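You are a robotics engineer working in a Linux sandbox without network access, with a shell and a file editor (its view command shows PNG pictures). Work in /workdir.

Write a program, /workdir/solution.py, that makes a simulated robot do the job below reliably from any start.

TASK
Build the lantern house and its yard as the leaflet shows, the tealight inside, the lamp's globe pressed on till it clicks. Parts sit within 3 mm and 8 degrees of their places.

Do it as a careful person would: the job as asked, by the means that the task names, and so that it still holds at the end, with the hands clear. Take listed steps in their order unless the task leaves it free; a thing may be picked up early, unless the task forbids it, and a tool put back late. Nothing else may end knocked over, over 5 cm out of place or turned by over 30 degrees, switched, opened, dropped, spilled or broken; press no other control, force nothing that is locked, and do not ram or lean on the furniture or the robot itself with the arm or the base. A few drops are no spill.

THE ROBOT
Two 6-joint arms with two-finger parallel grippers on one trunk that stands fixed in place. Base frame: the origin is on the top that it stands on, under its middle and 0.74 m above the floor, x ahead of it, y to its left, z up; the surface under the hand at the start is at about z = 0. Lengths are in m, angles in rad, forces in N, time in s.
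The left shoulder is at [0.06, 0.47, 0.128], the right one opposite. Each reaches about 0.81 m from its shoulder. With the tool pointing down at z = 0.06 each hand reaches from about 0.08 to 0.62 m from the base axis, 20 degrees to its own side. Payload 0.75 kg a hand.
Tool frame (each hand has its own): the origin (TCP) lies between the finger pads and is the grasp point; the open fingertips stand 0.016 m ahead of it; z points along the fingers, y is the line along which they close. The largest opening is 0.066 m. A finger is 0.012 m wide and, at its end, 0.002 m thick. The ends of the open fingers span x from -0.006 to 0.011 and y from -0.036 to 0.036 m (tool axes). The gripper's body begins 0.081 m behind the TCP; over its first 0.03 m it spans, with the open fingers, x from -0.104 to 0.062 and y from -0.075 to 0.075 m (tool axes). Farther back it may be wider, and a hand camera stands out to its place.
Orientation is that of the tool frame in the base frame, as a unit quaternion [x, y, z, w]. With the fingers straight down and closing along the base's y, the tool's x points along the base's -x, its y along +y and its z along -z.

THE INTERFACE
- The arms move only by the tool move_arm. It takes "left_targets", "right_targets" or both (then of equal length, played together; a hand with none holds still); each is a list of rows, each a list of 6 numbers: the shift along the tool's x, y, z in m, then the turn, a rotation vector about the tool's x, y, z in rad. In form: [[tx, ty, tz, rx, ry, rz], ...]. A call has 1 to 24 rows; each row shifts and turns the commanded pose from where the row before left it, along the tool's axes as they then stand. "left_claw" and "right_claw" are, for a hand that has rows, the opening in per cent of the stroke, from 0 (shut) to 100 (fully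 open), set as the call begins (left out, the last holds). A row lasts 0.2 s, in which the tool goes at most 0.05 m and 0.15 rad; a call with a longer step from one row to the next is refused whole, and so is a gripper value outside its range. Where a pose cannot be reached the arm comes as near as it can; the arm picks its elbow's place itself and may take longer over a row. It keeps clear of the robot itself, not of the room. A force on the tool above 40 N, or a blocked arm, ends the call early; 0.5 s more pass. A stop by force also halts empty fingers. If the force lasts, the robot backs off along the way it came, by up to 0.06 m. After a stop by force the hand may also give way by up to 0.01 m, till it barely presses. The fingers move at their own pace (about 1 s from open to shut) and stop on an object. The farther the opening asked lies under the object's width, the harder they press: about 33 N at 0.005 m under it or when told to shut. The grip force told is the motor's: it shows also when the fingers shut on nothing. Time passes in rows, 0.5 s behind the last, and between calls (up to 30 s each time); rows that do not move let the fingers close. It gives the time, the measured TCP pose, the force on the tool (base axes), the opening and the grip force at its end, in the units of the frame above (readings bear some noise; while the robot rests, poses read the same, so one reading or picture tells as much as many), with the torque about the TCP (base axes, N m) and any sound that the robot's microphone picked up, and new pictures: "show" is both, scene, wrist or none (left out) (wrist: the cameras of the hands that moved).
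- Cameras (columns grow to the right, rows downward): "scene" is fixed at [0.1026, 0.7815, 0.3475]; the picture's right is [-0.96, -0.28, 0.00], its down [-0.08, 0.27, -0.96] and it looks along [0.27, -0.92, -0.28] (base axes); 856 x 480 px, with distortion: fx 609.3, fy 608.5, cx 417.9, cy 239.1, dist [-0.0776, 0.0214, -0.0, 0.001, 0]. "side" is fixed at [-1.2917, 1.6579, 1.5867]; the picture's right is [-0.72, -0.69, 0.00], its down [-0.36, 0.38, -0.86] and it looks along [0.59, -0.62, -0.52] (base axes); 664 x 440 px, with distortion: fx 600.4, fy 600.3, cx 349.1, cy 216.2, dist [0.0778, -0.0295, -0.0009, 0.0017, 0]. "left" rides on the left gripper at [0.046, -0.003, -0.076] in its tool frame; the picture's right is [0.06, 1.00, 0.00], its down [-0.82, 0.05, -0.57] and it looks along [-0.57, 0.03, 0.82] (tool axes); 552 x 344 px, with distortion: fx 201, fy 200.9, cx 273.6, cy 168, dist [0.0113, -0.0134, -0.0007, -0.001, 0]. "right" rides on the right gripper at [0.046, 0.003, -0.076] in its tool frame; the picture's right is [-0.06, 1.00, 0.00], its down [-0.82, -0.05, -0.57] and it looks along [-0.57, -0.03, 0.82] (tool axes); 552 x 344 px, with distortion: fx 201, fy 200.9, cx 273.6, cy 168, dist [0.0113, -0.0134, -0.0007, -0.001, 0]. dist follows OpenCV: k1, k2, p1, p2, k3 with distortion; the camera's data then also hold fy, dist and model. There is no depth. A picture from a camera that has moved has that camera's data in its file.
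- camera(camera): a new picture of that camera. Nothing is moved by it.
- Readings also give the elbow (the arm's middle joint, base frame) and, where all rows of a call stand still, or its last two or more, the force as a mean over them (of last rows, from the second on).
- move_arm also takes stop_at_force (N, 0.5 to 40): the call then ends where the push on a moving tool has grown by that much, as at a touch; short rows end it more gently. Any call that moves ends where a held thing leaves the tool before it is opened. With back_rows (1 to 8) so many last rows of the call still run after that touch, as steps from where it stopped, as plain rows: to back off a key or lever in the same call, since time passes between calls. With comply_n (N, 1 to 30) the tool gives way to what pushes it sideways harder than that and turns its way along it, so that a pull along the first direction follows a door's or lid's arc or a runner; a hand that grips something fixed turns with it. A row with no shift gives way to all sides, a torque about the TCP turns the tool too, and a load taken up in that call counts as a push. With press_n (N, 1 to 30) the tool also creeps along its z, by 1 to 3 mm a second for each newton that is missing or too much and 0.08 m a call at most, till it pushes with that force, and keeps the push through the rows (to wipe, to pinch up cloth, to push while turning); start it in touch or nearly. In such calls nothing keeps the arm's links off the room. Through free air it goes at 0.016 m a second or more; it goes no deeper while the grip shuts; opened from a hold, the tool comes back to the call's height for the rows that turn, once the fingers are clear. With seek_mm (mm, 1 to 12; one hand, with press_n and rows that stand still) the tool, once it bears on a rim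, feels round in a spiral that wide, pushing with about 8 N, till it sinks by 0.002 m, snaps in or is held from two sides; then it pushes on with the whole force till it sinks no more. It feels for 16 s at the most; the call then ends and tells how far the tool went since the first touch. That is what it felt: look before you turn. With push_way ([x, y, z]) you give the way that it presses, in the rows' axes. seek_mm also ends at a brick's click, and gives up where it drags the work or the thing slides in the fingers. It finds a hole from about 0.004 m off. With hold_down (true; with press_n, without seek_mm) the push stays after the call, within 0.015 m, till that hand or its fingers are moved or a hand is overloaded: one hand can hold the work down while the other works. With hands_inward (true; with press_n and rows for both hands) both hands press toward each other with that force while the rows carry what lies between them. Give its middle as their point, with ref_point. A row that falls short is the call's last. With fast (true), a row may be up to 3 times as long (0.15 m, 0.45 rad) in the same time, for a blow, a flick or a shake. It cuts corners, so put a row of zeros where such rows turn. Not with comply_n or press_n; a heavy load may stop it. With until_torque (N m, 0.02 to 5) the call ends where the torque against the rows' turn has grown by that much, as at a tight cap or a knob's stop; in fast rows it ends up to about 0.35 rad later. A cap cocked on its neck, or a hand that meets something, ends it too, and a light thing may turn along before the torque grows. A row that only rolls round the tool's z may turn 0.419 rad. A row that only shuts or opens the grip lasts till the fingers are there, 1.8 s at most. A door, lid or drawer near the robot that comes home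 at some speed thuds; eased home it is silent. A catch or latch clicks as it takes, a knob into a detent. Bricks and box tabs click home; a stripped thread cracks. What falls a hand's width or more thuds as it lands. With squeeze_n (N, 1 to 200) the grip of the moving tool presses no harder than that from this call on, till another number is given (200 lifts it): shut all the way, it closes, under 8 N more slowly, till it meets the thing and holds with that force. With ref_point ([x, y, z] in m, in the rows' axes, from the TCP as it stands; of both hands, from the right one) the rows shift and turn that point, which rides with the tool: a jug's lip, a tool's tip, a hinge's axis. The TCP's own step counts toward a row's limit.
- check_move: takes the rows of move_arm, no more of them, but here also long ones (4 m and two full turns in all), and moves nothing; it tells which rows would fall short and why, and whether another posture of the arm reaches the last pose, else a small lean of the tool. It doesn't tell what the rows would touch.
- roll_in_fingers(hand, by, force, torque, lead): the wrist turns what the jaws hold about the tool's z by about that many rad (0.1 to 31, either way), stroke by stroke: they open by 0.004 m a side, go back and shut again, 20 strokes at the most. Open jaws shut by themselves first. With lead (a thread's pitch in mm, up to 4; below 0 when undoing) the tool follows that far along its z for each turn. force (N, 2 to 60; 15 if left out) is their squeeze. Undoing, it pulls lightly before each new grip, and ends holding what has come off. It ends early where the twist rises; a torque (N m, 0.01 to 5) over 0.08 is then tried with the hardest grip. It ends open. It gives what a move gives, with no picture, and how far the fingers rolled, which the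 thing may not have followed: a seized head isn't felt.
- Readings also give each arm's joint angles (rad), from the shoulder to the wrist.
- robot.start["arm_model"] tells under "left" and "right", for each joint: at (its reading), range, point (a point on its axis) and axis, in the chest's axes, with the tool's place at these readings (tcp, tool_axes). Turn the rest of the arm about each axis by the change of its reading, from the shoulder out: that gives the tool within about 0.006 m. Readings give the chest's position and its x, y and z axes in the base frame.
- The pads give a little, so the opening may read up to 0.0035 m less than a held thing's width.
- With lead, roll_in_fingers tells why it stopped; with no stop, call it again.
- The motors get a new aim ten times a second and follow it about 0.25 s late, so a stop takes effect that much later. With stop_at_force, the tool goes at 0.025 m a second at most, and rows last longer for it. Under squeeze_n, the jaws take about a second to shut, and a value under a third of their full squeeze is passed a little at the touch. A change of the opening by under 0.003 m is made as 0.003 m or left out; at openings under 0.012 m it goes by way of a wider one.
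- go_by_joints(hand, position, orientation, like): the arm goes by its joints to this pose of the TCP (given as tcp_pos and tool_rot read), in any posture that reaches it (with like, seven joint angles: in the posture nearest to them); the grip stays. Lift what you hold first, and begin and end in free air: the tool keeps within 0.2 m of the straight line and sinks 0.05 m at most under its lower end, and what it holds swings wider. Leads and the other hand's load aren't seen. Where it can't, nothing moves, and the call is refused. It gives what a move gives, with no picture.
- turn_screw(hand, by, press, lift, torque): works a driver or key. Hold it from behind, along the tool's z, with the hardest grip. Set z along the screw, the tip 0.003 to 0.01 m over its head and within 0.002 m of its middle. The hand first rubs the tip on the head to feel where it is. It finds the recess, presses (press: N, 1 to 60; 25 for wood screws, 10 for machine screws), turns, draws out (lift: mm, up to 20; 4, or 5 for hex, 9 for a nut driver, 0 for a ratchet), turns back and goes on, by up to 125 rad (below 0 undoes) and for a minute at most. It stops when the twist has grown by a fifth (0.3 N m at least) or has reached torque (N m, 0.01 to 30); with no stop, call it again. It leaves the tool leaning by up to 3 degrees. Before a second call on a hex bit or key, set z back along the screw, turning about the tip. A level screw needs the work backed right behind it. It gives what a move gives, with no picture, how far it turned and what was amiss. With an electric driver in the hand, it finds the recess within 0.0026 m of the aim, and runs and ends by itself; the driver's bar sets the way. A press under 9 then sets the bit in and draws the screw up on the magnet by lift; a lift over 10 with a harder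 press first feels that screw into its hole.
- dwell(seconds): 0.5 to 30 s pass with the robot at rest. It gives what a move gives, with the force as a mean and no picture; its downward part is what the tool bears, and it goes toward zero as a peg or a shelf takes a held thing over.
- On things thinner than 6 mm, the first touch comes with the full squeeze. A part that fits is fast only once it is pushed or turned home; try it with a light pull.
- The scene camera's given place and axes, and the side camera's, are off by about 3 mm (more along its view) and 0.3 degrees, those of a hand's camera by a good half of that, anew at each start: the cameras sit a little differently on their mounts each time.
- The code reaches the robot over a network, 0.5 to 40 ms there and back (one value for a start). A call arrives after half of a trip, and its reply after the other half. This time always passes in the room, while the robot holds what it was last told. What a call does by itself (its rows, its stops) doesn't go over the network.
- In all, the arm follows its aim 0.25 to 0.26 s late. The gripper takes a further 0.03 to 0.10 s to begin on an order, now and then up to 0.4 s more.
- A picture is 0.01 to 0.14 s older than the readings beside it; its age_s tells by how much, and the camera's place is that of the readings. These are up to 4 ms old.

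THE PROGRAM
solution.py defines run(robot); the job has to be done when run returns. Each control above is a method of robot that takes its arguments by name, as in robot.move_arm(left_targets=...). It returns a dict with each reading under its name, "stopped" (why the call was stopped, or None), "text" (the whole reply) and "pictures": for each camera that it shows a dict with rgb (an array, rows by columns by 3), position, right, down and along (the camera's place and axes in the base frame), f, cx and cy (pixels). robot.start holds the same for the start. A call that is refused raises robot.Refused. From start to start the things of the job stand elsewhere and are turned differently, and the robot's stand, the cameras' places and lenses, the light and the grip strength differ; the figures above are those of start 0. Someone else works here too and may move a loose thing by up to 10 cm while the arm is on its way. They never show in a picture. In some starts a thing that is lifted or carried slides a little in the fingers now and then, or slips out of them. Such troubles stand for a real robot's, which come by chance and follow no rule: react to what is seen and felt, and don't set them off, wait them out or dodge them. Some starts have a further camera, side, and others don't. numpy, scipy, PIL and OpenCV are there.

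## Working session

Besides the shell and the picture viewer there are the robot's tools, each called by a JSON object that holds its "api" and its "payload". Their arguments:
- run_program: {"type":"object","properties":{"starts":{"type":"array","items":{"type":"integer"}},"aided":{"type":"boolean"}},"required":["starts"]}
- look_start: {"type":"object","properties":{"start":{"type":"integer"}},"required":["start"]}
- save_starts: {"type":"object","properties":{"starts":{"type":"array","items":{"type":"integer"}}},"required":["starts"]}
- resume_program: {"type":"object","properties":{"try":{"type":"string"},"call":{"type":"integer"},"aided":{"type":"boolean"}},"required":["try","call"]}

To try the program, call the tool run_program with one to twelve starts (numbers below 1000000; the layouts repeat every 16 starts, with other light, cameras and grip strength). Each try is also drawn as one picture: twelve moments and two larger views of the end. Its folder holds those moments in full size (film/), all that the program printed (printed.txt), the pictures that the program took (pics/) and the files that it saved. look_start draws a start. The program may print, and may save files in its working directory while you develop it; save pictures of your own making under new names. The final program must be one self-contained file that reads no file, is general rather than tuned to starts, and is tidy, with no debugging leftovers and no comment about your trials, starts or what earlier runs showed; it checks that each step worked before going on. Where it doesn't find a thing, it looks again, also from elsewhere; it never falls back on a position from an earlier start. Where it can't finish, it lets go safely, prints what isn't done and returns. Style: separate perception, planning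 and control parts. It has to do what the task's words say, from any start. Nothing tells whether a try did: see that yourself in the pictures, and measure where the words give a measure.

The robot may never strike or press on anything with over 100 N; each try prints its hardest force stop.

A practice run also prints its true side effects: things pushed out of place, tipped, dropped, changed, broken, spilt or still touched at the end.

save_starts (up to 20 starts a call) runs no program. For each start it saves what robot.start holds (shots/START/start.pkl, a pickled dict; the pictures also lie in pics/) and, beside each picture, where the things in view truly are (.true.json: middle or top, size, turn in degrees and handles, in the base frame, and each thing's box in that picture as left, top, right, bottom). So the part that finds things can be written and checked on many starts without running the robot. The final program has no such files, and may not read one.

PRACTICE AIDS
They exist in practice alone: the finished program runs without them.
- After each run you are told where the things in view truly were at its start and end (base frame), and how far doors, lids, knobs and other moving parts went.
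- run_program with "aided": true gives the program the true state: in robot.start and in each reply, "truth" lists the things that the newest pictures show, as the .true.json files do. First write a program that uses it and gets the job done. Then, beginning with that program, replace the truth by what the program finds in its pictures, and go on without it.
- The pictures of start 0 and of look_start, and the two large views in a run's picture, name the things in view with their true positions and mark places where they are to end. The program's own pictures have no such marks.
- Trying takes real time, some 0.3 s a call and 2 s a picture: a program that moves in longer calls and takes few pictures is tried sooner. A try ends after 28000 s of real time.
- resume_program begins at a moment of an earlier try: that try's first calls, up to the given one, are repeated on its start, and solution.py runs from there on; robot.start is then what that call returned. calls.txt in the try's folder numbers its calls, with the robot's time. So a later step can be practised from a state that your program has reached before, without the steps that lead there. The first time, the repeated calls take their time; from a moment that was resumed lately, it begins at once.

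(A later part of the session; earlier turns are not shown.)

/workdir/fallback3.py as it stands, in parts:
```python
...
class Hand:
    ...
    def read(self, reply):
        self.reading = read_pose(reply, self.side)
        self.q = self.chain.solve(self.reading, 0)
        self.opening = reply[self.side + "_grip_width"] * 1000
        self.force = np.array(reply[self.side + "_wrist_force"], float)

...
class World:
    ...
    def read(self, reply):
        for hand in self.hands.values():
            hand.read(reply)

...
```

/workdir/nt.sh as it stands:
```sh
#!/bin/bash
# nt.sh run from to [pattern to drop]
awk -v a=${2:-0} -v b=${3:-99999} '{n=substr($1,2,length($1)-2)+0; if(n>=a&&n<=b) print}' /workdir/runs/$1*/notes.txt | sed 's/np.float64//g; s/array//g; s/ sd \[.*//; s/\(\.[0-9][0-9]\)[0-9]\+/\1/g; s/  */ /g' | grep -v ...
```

```bash
cd /workdir; cat dev/p9_control.py; cat dev/p5_world.py
```

```text
from p8_grips import *
#--
# =====================================================================================
# Control: moving an arm with soft, sticking joints
# =====================================================================================

CLAW_PERCENT, CLAW_OPENING = (0, 10, 25, 50, 75, 100), (0, 5.9, 16.1, 33, 49.1, 66)
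LAG = np.array([[-3, -28, -8, -4, -8, -4], [2, 14, 6, 4, 4, 4]]) / 1000
STIFFNESS = np.array([200.0, 205.0, 340.0, 45.0, 110.0, 20.0])
RUN_UP = np.array([6, 7, 7, 8, 8, 8]) / 1000


class Arm:
    """Drives one arm. Each joint stops short of its aim by a lag that depends on the way it last turned.

    `meant` is the posture that the arm was last sent to, and `aim` the one commanded for that.
    `bias` is the shift that makes up for what is left of the error at the present place.
    After a stop the arm is `astray`: the pose that the robot commands is not exactly known.
    """

    def __init__(self, robot, world, planner, side):
        self.robot, self.world, self.planner, self.side = robot, world, planner, side
        self.hand, self.reply, self.clicks, self.sag = world.hands[side], robot.start, 0, None
        self.restart()

    def restart(self):
        self.commanded, self.aim, self.meant = self.hand.reading, self.hand.q, self.hand.q
        self.sense, self.bias, self.astray = np.full(6, 0.5), np.zeros(3), True

    def home(self, posture):
        """Comes to a free posture, always in the same way: the lag there repeats, which tells the commanded pose."""
        for _ in range(1 if self.sag is None else 2):
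            self.follow([posture - 0.06])
            self.follow([posture])
            if self.sag is None:
                self.sag = inverse(self.commanded) @ self.hand.reading
            note('home', self.side, vec(to_vector(inverse(self.commanded @ self.sag) @ self.hand.reading)))  #dbg
            self.commanded = self.hand.reading @ inverse(self.sag)
            self.aim = self.hand.chain.solve(self.commanded)
        self.astray = False

    def send(self, aims, opening=None, **options):
        """Leads the aim through these postures, a row each."""
        for chunk in chunks(aims, 24):
            targets = [self.commanded, *self.hand.chain.forward(np.array(chunk))]
            rows = [(to_vector(inverse(a) @ b) / (1000, 1000, 1000, 1, 1, 1)).tolist() for a, b in zip(targets, targets[1:])]
            claw = {} if opening is None else {self.side + "_claw": float(np.interp(opening, CLAW_OPENING, CLAW_PERCENT))}
            try:
                self.reply = self.robot.move_arm(**{self.side + "_targets": rows}, **claw, **options)
            except self.robot.Refused as refusal:
                self.aim, self.meant = self.hand.chain.solve(self.commanded), self.hand.q
                raise Trouble(f"the {self.side} arm refused a move: {refusal}") from None
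            self.commanded, self.aim = targets[-1], chunk[-1]
            self.world.read(self.reply)
            self.clicks += any(sound in str(self.reply.get("heard")) for sound in ("snap", "click"))
            note(*extra(self.reply))  #dbg
            if self.reply["stopped"] or "as far as the arm can" in self.reply["text"]:
                self.restart()
                raise Trouble(f"the {self.side} arm was stopped: {self.reply['stopped'] or 'out of reach'}")
            for part in self.world.parts:
                if part.hand and not part.hand.holds(part):
                    raise Trouble(f"the {part.name} slipped out of the fingers")

    def rows(self, corners, step):
        """Postures through the corners, evenly spaced but slower at both ends."""
        corners = np.array(corners)
        fine = np.concatenate([np.linspace(a, b, 30, endpoint=False) for a, b in zip(corners, corners[1:])] + [corners[-1:]])
        tools = self.hand.chain.forward(fine)
        moves = np.linalg.inv(tools[:-1]) @ tools[1:]
        lengths = np.maximum(np.linalg.norm(moves[:, :3, 3], axis=1) / step,
                             Rotation.from_matrix(moves[:, :3, :3]).magnitude() / min(0.135, step / 150))
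        run = np.r_[0, np.cumsum(lengths + 1e-9)]
        shares = [1.0] if run[-1] < 0.3 else [0.5, *[1.0] * max(0, int(np.ceil(run[-1] - 1.2))), 0.5, 0.2]
        marks = np.cumsum(shares) / np.sum(shares) * run[-1]
        return np.array([np.interp(marks, run, joint) for joint in fine.T]).T

    def lead(self):
        """By how much the aim has to lead the joints."""
        lag = LAG.copy()
        lag[0, 1] = 0.006 - 0.0038 * self.hand.chain.loads(self.meant)[1]
        return lag[0] + self.sense * (lag[1] - lag[0])

    def aims(self, postures, step):
        """The aims that lead the joints through postures in straight lines."""
        corners = [self.aim]
        for goal in postures:
            start, self.meant = self.meant, goal
            self.sense = np.clip(self.sense + (goal - start) / 0.004, 0, 1)
            corners += [start + 0.1 * (goal - start) + self.lead(), goal + self.lead()]
        self.aim = corners[-1]
        return self.rows(corners, step)

    def follow(self, postures, step=38.0, **options):
        self.send(self.aims(postures, step), **options)

    def go(self, posture, opening=None):
        """Takes a clear route to a posture, if there is one."""
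        widest = max(self.hand.opening, opening or 0)
        route = self.planner.mover(self.side, widest).route(self.hand.q, posture, self.planner.rng)
        if route is not None:
            self.bias = np.zeros(3)
            self.follow(route, opening=opening)
        return route is not None

    def line(self, tool, step=20.0, **options):
        """Moves the tool in a straight line."""
        here = self.hand.calibration.tool(self.meant) @ self.hand.correction()
        move = to_vector(inverse(here) @ pose(self.bias) @ tool)
        count = 1 + int(np.linalg.norm(move * (1, 1, 1, 200, 200, 200)) / 25)
        self.follow(self.hand.solve(np.array([here @ from_vector(move * k / count) for k in range(1, count + 1)])), step, **options)

    def miss(self, tool, point=PINCH):
        """How far a point that rides with the tool is from where this pose has it."""
        return apply(self.hand.tool, point) - apply(tool, point)

    def approach(self, tool, tolerance, point=PINCH, way=-Z, rounds=6, free=None):
        """Comes to a pose along one way, over and over, till it gets there within the tolerance.

        Every joint takes a run-up, always from the same side, so that its lag repeats.
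        Given the force that is read in `free` air, the tool stays short of the pose rather than press on something.
        """
        start, goal = self.hand.solve(np.array([pose(-8 * way) @ tool, tool]))
        run_up = np.copysign(np.maximum(np.abs(goal - start), RUN_UP), goal - start)
        if way[2] < -0.7:
            run_up[1] = max(goal[1] - start[1], 0.016)
        for count in range(rounds):
            goal = self.hand.solve(pose(self.bias) @ tool)
            back = self.aims([goal - run_up], 20)
            self.send(np.concatenate([back, back[-1:], self.aims([goal], 12)]))
            miss = self.miss(tool, point)
            if free is not None:
                miss += way * np.clip(((free - self.hand.force) @ way - 3) / 2, 0, 4)
            note("miss", miss)  #dbg
            along = miss @ way
            if np.hypot(np.linalg.norm(miss - along * way), 0.4 * along) < tolerance * (1 + 0.15 * count):
                break
            self.bias = np.clip(self.bias - (0.7 if count else 1.0) * miss, -8, 8)

    def wiggle(self, tool, shifts):
        """Shakes the tool about a pose."""
        tools = np.array([pose(self.bias + offset) @ tool for offset in (*shifts, 0)])
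        self.send(np.concatenate([self.aims([q], 4) for q in self.hand.solve(tools)]))

    def push(self, force):
        """Leads the aim on by as much as makes the tool push with this force, where it is blocked."""
        tool, points, axes = self.hand.calibration.links(self.meant)
        torques = np.cross(apply(tool, PINCH) - points, force) / 1000
        self.send(self.rows([self.aim, self.meant + self.lead() + np.sum(torques * axes, 1) / STIFFNESS], 8))

    def grip(self, opening):
        self.send([self.aim] * 3, opening)

    def look(self):
        self.send([self.aim], show="wrist")
        view = self.world.view(self.side, self.reply["pictures"][self.side])
        keep(view, self.world, self.side)  #dbg
        return view
from p4_kinematics import *
#--
# =====================================================================================
# Perception: what is known about the hands and the parts
# =====================================================================================

SIDES = ("left", "right")
EYE = np.eye(4)
PLATE_PLAY = spread_of((0.6, 0.6, 0.1), (0.04, 0.04, 0.25))


class Kind:
    """A kind of part: its shape, which stands on its origin, and the turns that leave it looking the same."""

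    def __init__(self, solids, turns=2):
        self.shape, self.flat, self.round = Shape(solids, 1.0), turns == 2, turns > 2
        self.turns = np.array([turn(Z, 360 * k / turns) for k in range(turns)])
        self.box = np.array([self.shape.boxes[:, 0].min(0) + 0.1, self.shape.boxes[:, 1].max(0) - 0.1])
        self.middle, self.radius = self.box.mean(0), np.linalg.norm(self.box[1] - self.box[0]) / 2
        points, self.foot = self.shape.points, self.box[0] * Z
        self.points = points[np.unique(np.round(points / 4), axis=0, return_index=True)[1]]
        corners = np.concatenate([solid.quads.reshape(-1, 3) for solid in solids])
        corners = corners[np.unique(np.round(corners, 1), axis=0, return_index=True)[1]]
        self.rim = np.concatenate([corners[ConvexHull(corners).vertices], self.points[::1 + len(self.points) // 150]])
        self.top = 1e3 - min(self.shape.cast(np.array([x, 0, 1e3]), -Z[None] + 1e-9)[0][0] for x in (0, 4.2))
        self.skin = None

    def nearest(self, place, like):
        """Of the poses that look the same as this one, that which is nearest to another."""
        r = (inverse(place) @ like)[:3, :3]
        angle = np.degrees(np.arctan2(r[1, 0] - r[0, 1], r[0, 0] + r[1, 1]))
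        step = 360 / len(self.turns)
        return place @ turn(Z, angle if self.round else step * np.round(angle / step))


ROUND = 24
TEALIGHT = Kind(tealight_solids(), ROUND)
DOOR_WALL = Kind(wall_solids(73, ()))
BACK_WALL = Kind(wall_solids(73, (-14, 14)))
SHORT_WALL = Kind(wall_solids(57, (0,)))
TABBED_FIR = Kind(tabbed_fir_solids())
POINTED_FIR = Kind(pointed_fir_solids())
FENCE = Kind(fence_solids())
LAMP = Kind(lamp_solids(), ROUND)
GLOBE = Kind(globe_solids(), ROUND)
ROOF = Kind(roof_solids(), 1)
CHIMNEY = Kind(chimney_solids(), ROUND)
BARE_ROOF, PEG = Shape(roof_solids()[:-1]), Shape(roof_solids()[-1:], 0.7)


class Part:
    """One part: where the leaflet wants it, on which other part it sits, and where it is, if that is known."""

    def __init__(self, name, kind, wanted, place=None, seat=None, after=()):
        self.name, self.kind, self.wanted, self.place, self.seat = name, kind, wanted, place, seat
        self.after = [*after, seat] if seat else after
        self.hand, self.in_hand, self.width = None, None, None
        self.last_seen, self.doubted_at, self.tried = None, None, []
        self.measured, self.placed = place is not None, False

    @property
    def pose(self):
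        return self.hand.tool @ self.in_hand if self.hand else self.place

    @property
    def middle(self):
        return self.last_seen if self.pose is None else apply(self.pose, self.kind.middle)

    @property
    def goal(self):
        """Its place on the part that bears it, as that one really stands."""
        if not (self.seat and self.seat.placed):
            return self.wanted
        return self.seat.kind.nearest(self.seat.place, self.seat.wanted) @ inverse(self.seat.wanted) @ self.wanted

    def offset(self):
        """Its shift and turn from its goal."""
        return to_vector(inverse(self.kind.nearest(self.goal, self.pose)) @ self.pose)

    def beyond(self, place):
        """How far its foot is from where this pose has it."""
        return apply(self.pose, self.kind.foot) - apply(place, self.kind.foot)

    def error(self):
        """How many millimetres it is beside and above its place in the leaflet, and how many degrees off."""
        off = to_vector(inverse(self.wanted) @ self.kind.nearest(self.pose, self.wanted))
        return np.array([np.hypot(*off[:2]), abs(off[2]), np.degrees(np.linalg.norm(off[3:]))])

    def lose(self, guess=None):
        self.last_seen = self.middle
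        self.hand, self.place, self.measured, self.placed = None, guess, False, False


def leaflet():
    """The parts in the order in which they go in, with their places in the kit's holders."""
    def at(x, y, z, yaw=90):
        return shift(x, y, z) @ turn(Z, yaw)

    sunk = PLATE_TOP - SLOT_DEPTH
    tealight = Part("tealight", TEALIGHT, at(HOUSE_X, 0, PLATE_TOP))
    walls = [Part(f"wall {i + 1}", kind, at(HOUSE_X + x, y, PLATE_TOP, yaw), at(-158 + 68 * i, 320, MAT_TOP), after=[tealight])
             for i, (kind, x, y, yaw) in enumerate(((DOOR_WALL, -32, 0, 90), (BACK_WALL, 32, 0, 90),
                                                    (SHORT_WALL, 0, -40, 0), (SHORT_WALL, 0, 40, 0)))]
    tabbed = [Part(f"tabbed fir half {i + 1}", TABBED_FIR, at(x, y, sunk - 1), at(-88 + 68 * i, -215, MAT_TOP))
              for i, (x, y) in enumerate(FIR_SLOTS)]
    pointed = [Part(f"pointed fir half {i + 1}", POINTED_FIR, at(x, y, PLATE_TOP, 0), at(-88 + 68 * i, -320, MAT_TOP), tabbed[i])
               for i, (x, y) in enumerate(FIR_SLOTS)]
    fences = [Part(f"fence {i + 1}", FENCE, at(x, y, sunk, yaw), at(-22 - 68 * i, 210, HOLDER_TOP - SLOT_DEPTH))
              for i, (x, y, yaw) in enumerate(FENCE_SLOTS)]
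    lamp = Part("lamp post", LAMP, at(*LAMP_HOLE, sunk), at(-168, -260, HOLDER_TOP - SLOT_DEPTH))
    globe = Part("globe", GLOBE, lamp.wanted @ shift(z=74.7 + GLOBE_FLAT), seat=lamp)
    roof = Part("roof", ROOF, at(HOUSE_X, 0, PLATE_TOP + WALL_HEIGHT - 7, -90), after=walls)
    chimney = Part("chimney", CHIMNEY, roof.wanted @ shift(34, 0, 53.2), seat=roof)
    return [tealight, *walls, *tabbed, *pointed, *fences, lamp, globe, roof, chimney]


def opposite(side):
    return SIDES[side == "left"]


def read_pose(reply, side):
    return pose(np.array(reply[side + "_tcp_pos"]) * 1000, Rotation.from_quat(reply[side + "_tool_rot"]).as_matrix())


def finger_scene(prefix, tool, opening):
    return {f"{prefix} {name} {side}": (shapes[side], tool @ shift(y=side * opening / 2))
            for name, shapes in (("finger", FINGERS), ("knuckle", KNUCKLES)) for side in (1, -1)}


def link_pose(start, end, across):
    along = unit(end - start)
    return pose(start, np.c_[np.cross(across, along), across, along])


class Hand:
    """What is known about one arm."""

    def __init__(self, start, side, base):
        self.side, self.chain = side, Chain(start, side)
        self.read(start)
        picture = Picture(start["pictures"][side])
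        told = inverse(picture.told) @ self.reading
        fit = Fit([(picture, finger_scene("own", told, self.opening), told)], ["own finger 1", "own finger -1"],
                  spread_of(2, 0.2), blind=("arm",)).search().refine()
        self.calibration = Calibration(self.chain, base, inverse(told @ fit.motion))
        self.seen_at, self.residue = self.q, EYE

    def read(self, reply):
        self.reading = read_pose(reply, self.side)
        self.q = self.chain.solve(self.reading, 0)
        self.opening = reply[self.side + "_grip_width"] * 1000
        self.force = np.array(reply[self.side + "_wrist_force"], float)

    def holds(self, part):
        return self.opening > 0.5 * part.width

    def correction(self):
        """What the last picture showed beyond the calibration; it holds near that posture."""
        return from_vector(to_vector(self.residue) * np.exp(-np.sum((self.q - self.seen_at) ** 2) / 0.3))

    @property
    def tool(self):
        return self.calibration.tool(self.q) @ self.correction()

    def solve(self, tool):
        return self.calibration.solve(tool @ inverse(self.correction()))

    def scene(self):
        _, points, axes = self.calibration.links(self.q)
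        tool = self.tool
        return {**finger_scene(self.side, tool, self.opening), self.side + " hand": (HAND_BODY, tool),
                self.side + " base": (ARM_BASE, pose(points[1])),
                self.side + " upper arm": (LINK, link_pose(points[1], points[2], axes[1])),
                self.side + " forearm": (LINK, link_pose(points[2], points[4], axes[1]))}


class View:
    """A picture, and the pose of the kit's frame in its camera's."""

    def __init__(self, picture, frame, scene):
        self.picture, self.frame, self.others = picture, frame, scene

    def scene(self, **changes):
        return {name: (shape, self.frame @ place) for name, (shape, place) in {**self.others, **changes}.items()}

    @property
    def eye(self):
        return inverse(self.frame)[:3, 3]

    def shows(self, points, reach):
        """Which of these points lie in the picture, within reach and behind nothing that is known."""
        seen = apply(self.frame, points)
        shown = self.picture.holds(seen, 12) & (np.linalg.norm(seen, axis=1) < reach)
        shown[shown] = cast(self.scene(), seen[shown, :2] / seen[shown, 2:])[0] > seen[shown, 2]
        return shown


class World:
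    """The kit, the parts and the hands, in the kit's frame."""

    def __init__(self, start):
        self.parts = leaflet()
        self.hands, self.trunk = {}, None
        picture = Picture(start["pictures"]["scene"])
        self.scene_frame = inverse(picture.told) @ shift(400)
        for tries, blurs, spread in ((6000, (6, 4, 2.5, 1.5), spread_of((60, 60, 3), (0.4, 0.4, 4))),
                                     (1500, (3, 1.5, 1), spread_of(6, 0.7))):
            view = View(picture, self.scene_frame, self.scene())
            fit = Fit([(picture, view.scene(), view.frame)], list(view.others), spread).search(tries, blurs).refine()
            self.scene_frame = view.frame @ fit.motion
        self.match = fit.match
        base = inverse(self.scene_frame) @ inverse(picture.told)
        self.trunk = shift(*base[:2, 3]) @ turn(Z, np.degrees(np.arctan2(base[1, 0], base[0, 0])))
        self.hands = {side: Hand(start, side, self.trunk) for side in SIDES}

    def read(self, reply):
        for hand in self.hands.values():
            hand.read(reply)

    def part(self, name):
        return next(part for part in self.parts if part.name == name)

    def scene(self):
        scene = {name: (shape, EYE) for name, shape in FIXTURES.items()}
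        scene.update({part.name: (part.kind.shape, part.pose) for part in self.parts if part.pose is not None})
        for hand in self.hands.values():
            scene.update(hand.scene())
        if self.hands:
            scene["trunk"] = (TRUNK, self.trunk)
        return scene

    def view(self, camera, data):
        """Takes in a picture. A hand's camera finds its own pose from the kit, which calibrates that arm."""
        picture = Picture(data)
        if camera not in self.hands:
            view = View(picture, self.scene_frame, self.scene())
            fit = Fit([(picture, view.scene(), view.frame)], list(FIXTURES), spread_of(1, 0.1)).refine((3, 2))
            view.frame = self.scene_frame = view.frame @ fit.motion
            return view
        hand = self.hands[camera]
        expected, spread = hand.calibration.expect(hand.q)
        view = View(picture, inverse(expected), self.scene())
        carried = [name for name in view.others if name.startswith(camera)]
        carried += [part.name for part in self.parts if part.hand is hand]
        blur = picture.f * np.sqrt(np.trace(spread[3:, 3:]) + np.trace(spread[:3, :3]) / 200 ** 2)
        fit = Fit([(picture, view.scene(), EYE)], list(FIXTURES), 4 * spread)
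        if blur > 1.2:
            rough = Fit(fit.views, [name for name in view.others if name not in carried], 2 * spread)
            fit.motion = rough.search(*((4000, (6, 4, 2.5, 1.5, 1)) if blur > 6 else (600, (2.5, 1.5, 1)))).motion
        fit.refine((5, 3, 2) if blur > 1.2 else (3, 2))
        hand.seen_at, hand.residue = hand.q, EYE
        view.match, view.count, view.moved = fit.match, fit.count, to_vector(fit.motion)  #dbg
        if fit.match > 0.45 and fit.count > 40:
            found = expected @ inverse(fit.motion)
            hand.calibration.learn(hand.q, found, fit.spread)
            # The plate has some play between its cleats, and it is the plate that the parts have to meet.
            play = Fit([(picture, fit.scene(fit.views[0]), inverse(found))], ["plate"], PLATE_PLAY).refine((2.5, 2))
            view.moved = np.r_[to_vector(play.motion)[:2], play.count, 0, 0, to_vector(play.motion)[5]]  #dbg
            found = inverse(play.motion) @ found
            hand.residue = inverse(hand.calibration.tool(hand.q)) @ found @ inverse(hand.calibration.mount)
        view.frame, view.others = inverse(hand.tool @ hand.calibration.mount), self.scene()
        return view


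def fit_part(views, part, place, spread, pivot=None, search=False):
    """Fits a part's pose to some views. The spread is in the part's own axes, about the pivot."""
    centre = place @ pose(part.kind.middle if pivot is None else pivot)
    seen = [(view.picture, view.scene(**{part.name: (part.kind.shape, place)}), view.frame @ centre) for view in views]
    near, wide, far = (Fit(seen, [part.name], spread, gap=2.0) for _ in range(3))
    fits = [wide.refine((4, 2.5, 2))]
    if search and wide.match < 0.85:
        fits += [near.refine((2, 2)), far.search().refine((3, 2))]
    fit = max(fits, key=Fit.support)
    fit.pose = centre @ fit.motion @ inverse(centre) @ place
    note('fit', part.name, 'm', fit.match, 'n', fit.count, vec(to_vector(fit.motion)), 'sd', vec(np.sqrt(np.diag(fit.spread))))  #dbg
    return fit
```

```bash
cd /workdir; grep -n "===== pointed fir half 1\|TROUBLE" runs/037_start182/notes.txt | head -4; ./nt.sh 037_start182 320 400 'view|home' | head -90
```

```text
319:[313] ===== pointed fir half 1 1174s
377:[368] TROUBLE the tabbed fir half 1 does not seem to be where it was 
385:[373] TROUBLE the tabbed fir half 1 has left its place 
387:[373] TROUBLE the tabbed fir half 1 has left its place 
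[320] miss [0.78 0.89 0.16]
[321] miss [0.16 0.67 0.31]
[322] closed pointed fir half 1 3.10 4
[328] fit pointed fir half 1 m 0.89 n 387 [-0.12, 0.74, -0.2, -0.02, -0.22, -1.06]
[328] fit tabbed fir half 1 m 0.82 n 73 [-0.46, 0.62, -0.03, 0.6, -0.8, 2.16]
[329] miss [ 4.32 1.28 -3.66]
[330] miss [-2.1 -0.35 -4.37]
[331] miss [-0.45 0.44 -0.3 ]
[332] miss [-0.71 -2.78 -5.65]
[333] miss [0.18 0.97 3.14]
[334] miss [1.35 0.8 2.75]
[335] miss [-1.48 -1.04 -4.34]
[336] miss [-0.08 -0.37 -0.85]
[337] lower 94.92 [ 0.48 -0.62 -1.32]
[338] lower 87.08 [ 0.88 -0.82 -1.52]
[339] lower 79.25 [ 0.82 -0.93 -0.98]
[340] lower 71.42 [ 0.89 -1.21 -1.9 ]
[341] lower 63.59 [ 2.2 -0.55 2.78]
[342] lower 55.75 [ 2.75 0.51 10. ]
[343] peck 0 0 3.50 [-2.47 -0.4 2.37]
[344] peck 0 0 -6 [-1.11 1.38 0.65]
[345] peck 2.50 0 3.50 [-3.92 0.15 3.91]
[346] peck 2.50 0 -6 [-2.29 1.08 0.34]
[347] peck -2.50 0 3.50 [-0.28 1.2 1.57]
[348] peck -2.50 0 -6 [ 2.7 1.74 -0.1 ]
[349] peck 0 2.50 3.50 [-1.61 -2.37 1.55]
[350] peck 0 2.50 -6 [-0.08 -1.18 0.3 ]
[351] peck 0 -2.50 3.50 [-1.79 1.43 1.67]
[352] peck 0 -2.50 -6 [-0.45 3.05 0.13]
[353] peck 5 0 3.50 [-5.91 0.91 2.98]
[354] peck 5 0 -6 [-4.54 0.78 0.36]
[355] peck -5 0 3.50 [ 1.17 -0.05 1.31]
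[356] peck -5 0 -6 [ 4.32 1.59 -0.06]
[358] fit pointed fir half 1 m 0.87 n 176 [0.51, -0.42, -6.47, -0.14, -3.54, 0.56]
[358] set pointed fir half 1 23 [-1.67, -0.79, 33.97, 0.25, -2.89, 0.28]
[358] fit tabbed fir half 1 m 0.93 n 264 [-0.58, 2.86, 0.26, -7.39, -1.07, -3.68]
[359] lower 48.26 [-0.3 1.88 10.58]
[360] peck 0 0 3.50 [-2.57 2.49 0.74]
[361] peck 0 0 -6 [-0.61 2.33 -1.89]
[362] peck 2.50 0 3.50 [-3.99 0.79 2.78]
[363] peck 2.50 0 -6 [-5.48 1.43 -3.62]
[365] fit pointed fir half 1 m 0.91 n 154 [-0.57, -0.03, 1.03, 0.24, -0.11, 0.17]
[365] set pointed fir half 1 23 [5.0, -0.97, 29.0, 1.11, 0.12, 0.01]
[368] fit pointed fir half 1 m 0.89 n 320 [-0.23, -0.32, -0.15, -0.22, 0.62, 0.35]
[368] fit tabbed fir half 1 m 0.26 n 25 [0.01, 0.39, 0.08, -0.61, -0.72, -0.18]
[368] TROUBLE the tabbed fir half 1 does not seem to be where it was 
[368] ===== trouble 1383s
[373] fit tabbed fir half 1 m 0.77 n 417 [0.17, 0.43, -0.44, -0.19, -0.39, -1.33]
[373] fit tabbed fir half 1 m 0.77 n 414 [-0.04, -0.02, 0.01, -0.14, -0.04, -0.12]
[373] fit tabbed fir half 1 m 0.17 n 59 [0.89, 0.44, 0.44, -0.55, 0.04, 0.48]
[373] find tabbed fir half 1 ((2.95), 0.76, 414, ([-5.31, 91.5 , 27.02]), ([-1. , -0.04, -0. ]))
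[373] TROUBLE the tabbed fir half 1 has left its place 
[373] ===== trouble 1404s
[373] TROUBLE the tabbed fir half 1 has left its place 
[373] ===== trouble 1404s
[373] TROUBLE the tabbed fir half 1 has left its place 
[373] ===== trouble 1404s
[373] TROUBLE the tabbed fir half 1 has left its place 
[373] ===== trouble 1404s
[373] TROUBLE the tabbed fir half 1 has left its place 
[373] ===== trouble 1404s
[373] TROUBLE the tabbed fir half 1 has left its place 
[373] ===== trouble 1404s
[376] miss [ 3.2 -0.04 -2.19]
[377] miss [ 0.36 -0.95 -2.52]
[379] ===== pointed fir half 2 1429s
[379] plan pointed fir half 2 right 3.08 direct 3.08 [ 0. 0. 62.] [-0.26 0. -0.97]
[382] fit pointed fir half 2 m 0.97 n 85 [1.16, 1.18, 0.06, 0.47, -1.07, 0.05]
[384] miss [ 2.97 1.25 -2.52]
[385] miss [-0.5 -1. 0.51]
[386] miss [ 0.12 -1.27 -0.41]
[387] miss [-0.05 -0.32 0.71]
[388] closed pointed fir half 2 3.30 4
[394] fit pointed fir half 2 m 0.77 n 246 [-0.49, 0.32, -0.1, -1.05, 1.21, -0.38]
[394] fit tabbed fir half 2 m 0.93 n 137 [-0.05, -0.36, 0.05, 1.17, 0.01, 0.42]
[395] miss [ 3.01 0.31 -5.46]
[396] miss [0.51 0.45 1.24]
[397] miss [ 0.66 -1.04 -1.08]
[398] miss [-0.74 0.12 1.15]
[399] miss [-1.31 0.62 1.82]
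[400] miss [0.36 0.26 0.24]
```

```bash
cd /workdir; python3 - <<'E'
import glob,re
for f in sorted(glob.glob('runs/03[3-7]_start*/notes.txt')):
    L=open(f).read().split('\n'); out=[]; i=0
    while i<len(L):
        if ' peck ' in L[i]:
            j=i
            while j<len(L) and ' peck ' in L[j]: j+=1
            prev=[l for l in L[max(0,i-3):i] if ' lower ' in l][-2:]
            nxt=[l for l in L[j:j+12] if ' set ' in l or ' fit ' in l][:3]
            c=lambda s: re.sub(r'\s+',' ',re.sub(r'(\.\d)\d+',r'\1',re.sub(r' sd \[.*','',s.replace('np.float64','').replace('array',''))))
            print(f[5:17],(j-i)//2,'|',' '.join(c(p).split('lower')[1] for p in prev),'|', c(L[j-1]).split('peck')[1],'|',' ; '.join(c(n).split('half')[1] for n in nxt if 'half' in n)[:150])
            i=j
        else: i+=1
E
```

```text
033_start115 1 |  63.5 [ 0.1 -0.1 0.2]  55.7 [2.7 2. 6.1] |  0 0 -6 [-0.0 0.4 -5.3] |  3 m 0.9 n 163 [-0.1, -0.2, -2.7, -0.0, -0.0, 0.1] ;  3 23 [0.4, 0.1, 19.5, 0.2, 0.3, 0.1] ;  3 m 0.9 n 175 [1.5, 0.3, -0.1, 0.0, 1.7, -0.1]
033_start116 1 |  63.4 [ 0.3 -0.8 -0.1 ]  55.6 [0.7 0.4 4.1] |  0 0 -6 [-1.3 0.9 -5.7] |  1 m 0.9 n 183 [0.7, -0.5, -0.0, -0.2, -0.0, 0.0] ;  1 23 [1.8, -0.7, 21.3, 0.4, -0.6, 0.2] ;  1 m 0.8 n 136 [2.0, 0.2, 0.0, 0.3, 0.5, -1.3]
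033_start117 3 |  72.3 [-0.1 0.4 2.2]  64.4 [ 0.0 -0.4 3.4] |  -2.5 0 -6 [ 3.4 -0.0 -5.0] | 
033_start117 7 |  56.6 [ 2.3 -0.8 2.6 ]  48.8 [ 3.6 1.3 10.1 ] |  -5 0 -6 [ 6.6 0.2 -0.1] |  1 m 0.8 n 167 [-0.0, -0.0, 0.1, -0.2, -0.2, 0.3] ;  1 23 [-6.4, -0.2, 33.4, 0.1, 0.1, 0.2] ;  1 m 0.8 n 221 [0.2, 0.8, -1.3, -1.6, -0.3, -0.2]
033_start117 7 |  55.2 [ 1.3 -0.9 4.2] |  -5 0 -6 [ 6.6 0.0 -1.1] |  1 m 0.8 n 184 [-0.0, 0.0, -0.1, 0.1, -0.1, -0.0] ;  1 23 [-6.6, -0.1, 34.5, 0.9, 0.7, 0.3] ;  1 m 0.8 n 185 [-0.2, 0.4, -0.2, -1.4, -0.4, -0.2]
033_start117 7 |  54.9 [-0.4 -0.7 4.3] |  -5 0 -6 [5.5 0.4 0.3] |  1 m 0.8 n 170 [0.0, 0.0, 0.0, -0.0, 0.6, 0.0] ;  1 23 [-5.1, -0.1, 36.5, 0.1, 0.8, 0.2] ;  1 m 0.9 n 170 [-0.0, -1.1, 0.1, 2.9, 0.4, 1.3]
033_start117 7 |  55.2 [0.2 1.2 6.5] |  -5 0 -6 [ 8. 0.2 -3.2] | 
033_start117 7 |  47.4 [ 2.4 1.3 11.6] |  -5 0 -6 [ 2.4 0.0 -6.5] |  1 m 0.7 n 137 [0.3, 0.1, -0.6, -0.0, -0.8, -0.0] ;  1 23 [-1.9, -0.4, 27.7, 0.5, -1.1, 0.1] ;  1 m 0.8 n 124 [2.3, 0.2, 1.0, -1.6, 3.0, 0.7]
033_start120 3 |  71.5 [ 1.0 -1.1 2.1]  63.6 [ 0.0 -0.1 4.8] |  -2.5 0 -6 [ 2.4 0.9 -6.3] |  2 m 0.8 n 165 [0.1, -0.2, -0.3, 0.1, 0.1, -0.3] ;  2 23 [2.1, 0.6, 23.9, 0.6, -0.0, -0.8] ;  2 m 0.8 n 127 [0.1, 0.2, -0.2, 0.1, 0.0, -0.5]
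033_start120 6 |  63.7 [ 0.7 -0.2 0.3]  55.8 [2.6 1.1 3.4 ] |  5 0 -6 [ 3.4 -0.2 -6.8] |  3 m 0.6 n 135 [0.2, -0.2, -0.0, -0.0, 1.5, -0.4] ;  3 23 [-1.7, -0.1, 23.8, -0.3, 1.0, -0.9] ;  3 m 0.8 n 154 [-0.2, 0.5, -0.2, -0.1, -0.2, -0.8]
033_start126 7 |  55.8 [ 1.3 -0.2 3. ]  48.0 [ 3.3 0.3 10.1] |  -5 0 -6 [ 4.9 1.2 -0.0] |  1 m 0.8 n 135 [0.3, -0.1, 0.5, -0.2, 0.2, -0.3] ;  1 23 [-3.6, -0.7, 28.1, 0.4, 0.3, -0.3] ;  1 m 0.9 n 138 [-1.8, -0.3, -0.0, 0.3, -1.4, -0.5]
034_start132 1 |  78.0 [-0.6 -0.0 3.6]  70.2 [-0.0 -0.4 3.4] |  0 0 -6 [-0.0 -0.4 -3.3] | 
034_start142 1 |  78.0 [ 0.0 -0.1 1.8]  70.2 [ 0.4 -0.0 3.1] |  0 0 -6 [-0.3 -1.0 -3.9] | 
036_start160 6 |  87.1 [-1.9 1.2 3.4 ]  79.3 [-1.6 0.2 5.0] |  5 0 -6 [-6.3 -0.2 -4.7] |  1 m 0.8 n 168 [-0.5, -0.5, 0.6, -0.4, -0.2, -0.5] ;  1 23 [0.0, 1.1, 20.1, 0.1, -0.0, -0.5] ;  1 m 0.7 n 134 [-0.1, 0.1, -0.5, -0.6, -0.2, 0.0]
036_start162 1 |  63.5 [-0.5 0.7 -2.4]  55.6 [3. 1.0 4.7] |  0 0 -6 [ 0.1 -1.4 -5.8 ] |  1 m 0.8 n 177 [0.6, -0.9, 1.1, -0.1, -0.7, 0.4] ;  1 23 [0.6, -0.1, 23.4, -0.0, -0.8, 0.3] ;  1 m 0.8 n 103 [2.4, 0.1, 0.1, -0.5, 2.2, -0.8]
036_start166 7 |  78.0 [-0.5 -0.0 -1.4]  70.2 [0.7 0.0 4.0] |  -5 0 -6 [-1.7 1.0 0.1] | 
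036_start167 1 |  78.0 [0.1 0.4 2.1]  70.5 [0.0 0.0 4.1] |  0 0 -6 [-0.3 0.2 -5.2] | 
036_start168 7 |  78.0 [ 0.4 -0.2 2.1]  70.5 [ 0.3 -0.0 3.1] |  -5 0 -6 [-1.3 0.6 1.4] | 
036_start169 2 |  63.8 [0.3 0.1 0.2]  55.9 [1.0 0.4 5.1] |  2.5 0 -6 [-2.5 -0.9 -5.1] |  1 m 0.8 n 145 [0.4, -0.5, 0.0, -0.0, -0.2, 0.8] ;  1 23 [-0.4, 1.4, 22.6, 0.8, -0.4, 1.1] ;  1 m 0.7 n 87 [-0.0, 0.2, -0.2, -0.5, -0.3, 0.2]
036_start170 7 |  64.1 [-0.0 0.2 0.4]  56.2 [0.7 0.9 4.6] |  -5 0 -6 [ 2.4 1. -0.0] |  1 m 0.8 n 171 [0.0, -0.7, 0.3, -0.0, -1.8, -0.1] ;  1 23 [-0.7, -1.1, 32.5, 0.9, -1.6, -0.2] ;  1 m 0.8 n 163 [-2.9, -0.2, -0.5, 0.7, -5.0, -0.7]
036_start170 5 |  63.8 [-0.6 -1.0 0.3 ]  56.0 [ 2.6 -1.5 5.4] |  0 -2.5 -6 [-0.0 -1.1 -4.7] |  1 m 0.9 n 149 [-0.1, -0.3, 0.2, 0.4, 1.0, 0.4] ;  1 23 [-1.0, 0.5, 24.2, 0.4, 0.8, 0.2] ;  1 m 0.8 n 138 [-2.7, 1.7, -0.2, -2.7, -3.1, -0.9]
036_start171 1 |  71.5 [ 1.8 -0.6 2.7]  63.6 [0.3 0.8 4.4] |  0 0 -6 [ 0. 0.2 -4.1] |  2 m 0.8 n 153 [0.5, -0.3, -0.6, 0.3, 0.5, 1.8] ;  2 23 [1.8, 0.8, 20.4, 0.9, 0.4, 1.6] ;  2 m 0.9 n 108 [0.2, 0.3, -1.3, 0.1, -0.0, -0.1]
037_start181 1 |  78.0 [ 0.3 0.1 -1.2]  70.6 [ 0.3 -0.2 4.0] |  0 0 -6 [ 0.6 -0.4 -5.2] | 
037_start181 1 |  87.0 [ 1.1 -0.1 3.0]  79.1 [1.7 0.0 5.1] |  0 0 -6 [ 0.6 -0.5 -3.0] |  1 m 0.8 n 165 [0.8, -0.0, -0.6, 0.0, 0.1, -0.2] ;  1 23 [0.4, 1.3, 21.7, 1.1, -0.0, -0.2] ;  1 m 0.8 n 143 [2.2, -0.1, -0.0, -0.3, 2.7, 0.0]
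037_start181 3 |  87.1 [-0.4 0.6 1.7]  79.3 [-0.1 1.0 3.4] |  -2.5 0 -6 [ 3.2 0.4 -4.7] | 
037_start181 3 |  63.6 [-0.6 -0.8 1.5]  55.8 [0.0 0.7 3.9] |  -2.5 0 -6 [ 3.2 0.5 -5.9] |  2 m 0.9 n 154 [-0.6, -0.6, -0.0, 0.1, -0.3, -0.6] ;  2 23 [-1.3, -0.7, 25.0, 0.8, 0.1, -0.7] ;  2 m 0.9 n 125 [0.0, 0.0, 0.1, -0.0, -0.0, -0.6]
037_start182 7 |  63.5 [ 2.2 -0.5 2.7]  55.7 [ 2.7 0.5 10. ] |  -5 0 -6 [ 4.3 1.5 -0.0] |  1 m 0.8 n 176 [0.5, -0.4, -6.4, -0.1, -3.5, 0.5] ;  1 23 [-1.6, -0.7, 33.9, 0.2, -2.8, 0.2] ;  1 m 0.9 n 264 [-0.5, 2.8, 0.2, -7.3, -1.0, -3.6]
037_start182 2 |  48.2 [-0.3 1.8 10.5] |  2.5 0 -6 [-5.4 1.4 -3.6] |  1 m 0.9 n 154 [-0.5, -0.0, 1.0, 0.2, -0.1, 0.1] ;  1 23 [5.0, -0.9, 29.0, 1.1, 0.1, 0.0] ;  1 m 0.8 n 320 [-0.2, -0.3, -0.1, -0.2, 0.6, 0.3]
037_start185 3 |  86.9 [-0.5 0.4 5.5]  79.1 [-1.0 0.3 5.1] |  -2.5 0 -6 [ 2.4 -1.2 -12.1] | 
037_start185 3 |  71.3 [-0.3 -0.7 4.1] |  -2.5 0 -6 [ 2.0 -1.2 -5. ] |  1 m 0.8 n 190 [-0.0, 0.2, -0.4, 0.0, 0.2, -0.4]
037_start185 3 |  63.4 [0.3 0.0 5.3] |  -2.5 0 -6 [ 2.3 -1.4 -5.3] |  1 m 0.8 n 190 [-0.0, 0.2, -0.4, 0.0, 0.2, -0.4] ;  1 23 [-0.2, 1.1, 22.9, 0.7, 0.2, -0.4] ;  1 m 0.8 n 112 [0.4, 0.1, -0.7, 0.6, 0.0, 1.0]
037_start185 1 |  63.9 [-0.6 -0.0 0.2]  56.2 [2.5 1.4 4.0] |  0 0 -6 [ 0.3 0.1 -4.7 ] |  2 m 0.9 n 124 [0.3, -1.2, 0.3, 0.7, -0.6, 1.1] ;  2 16 [0.2, -0.6, 17.3, 0.9, -0.7, 1.1] ;  2 m 0.9 n 94 [1.5, -0.0, -0.5, -0.0, 1.5, 0.0]
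```

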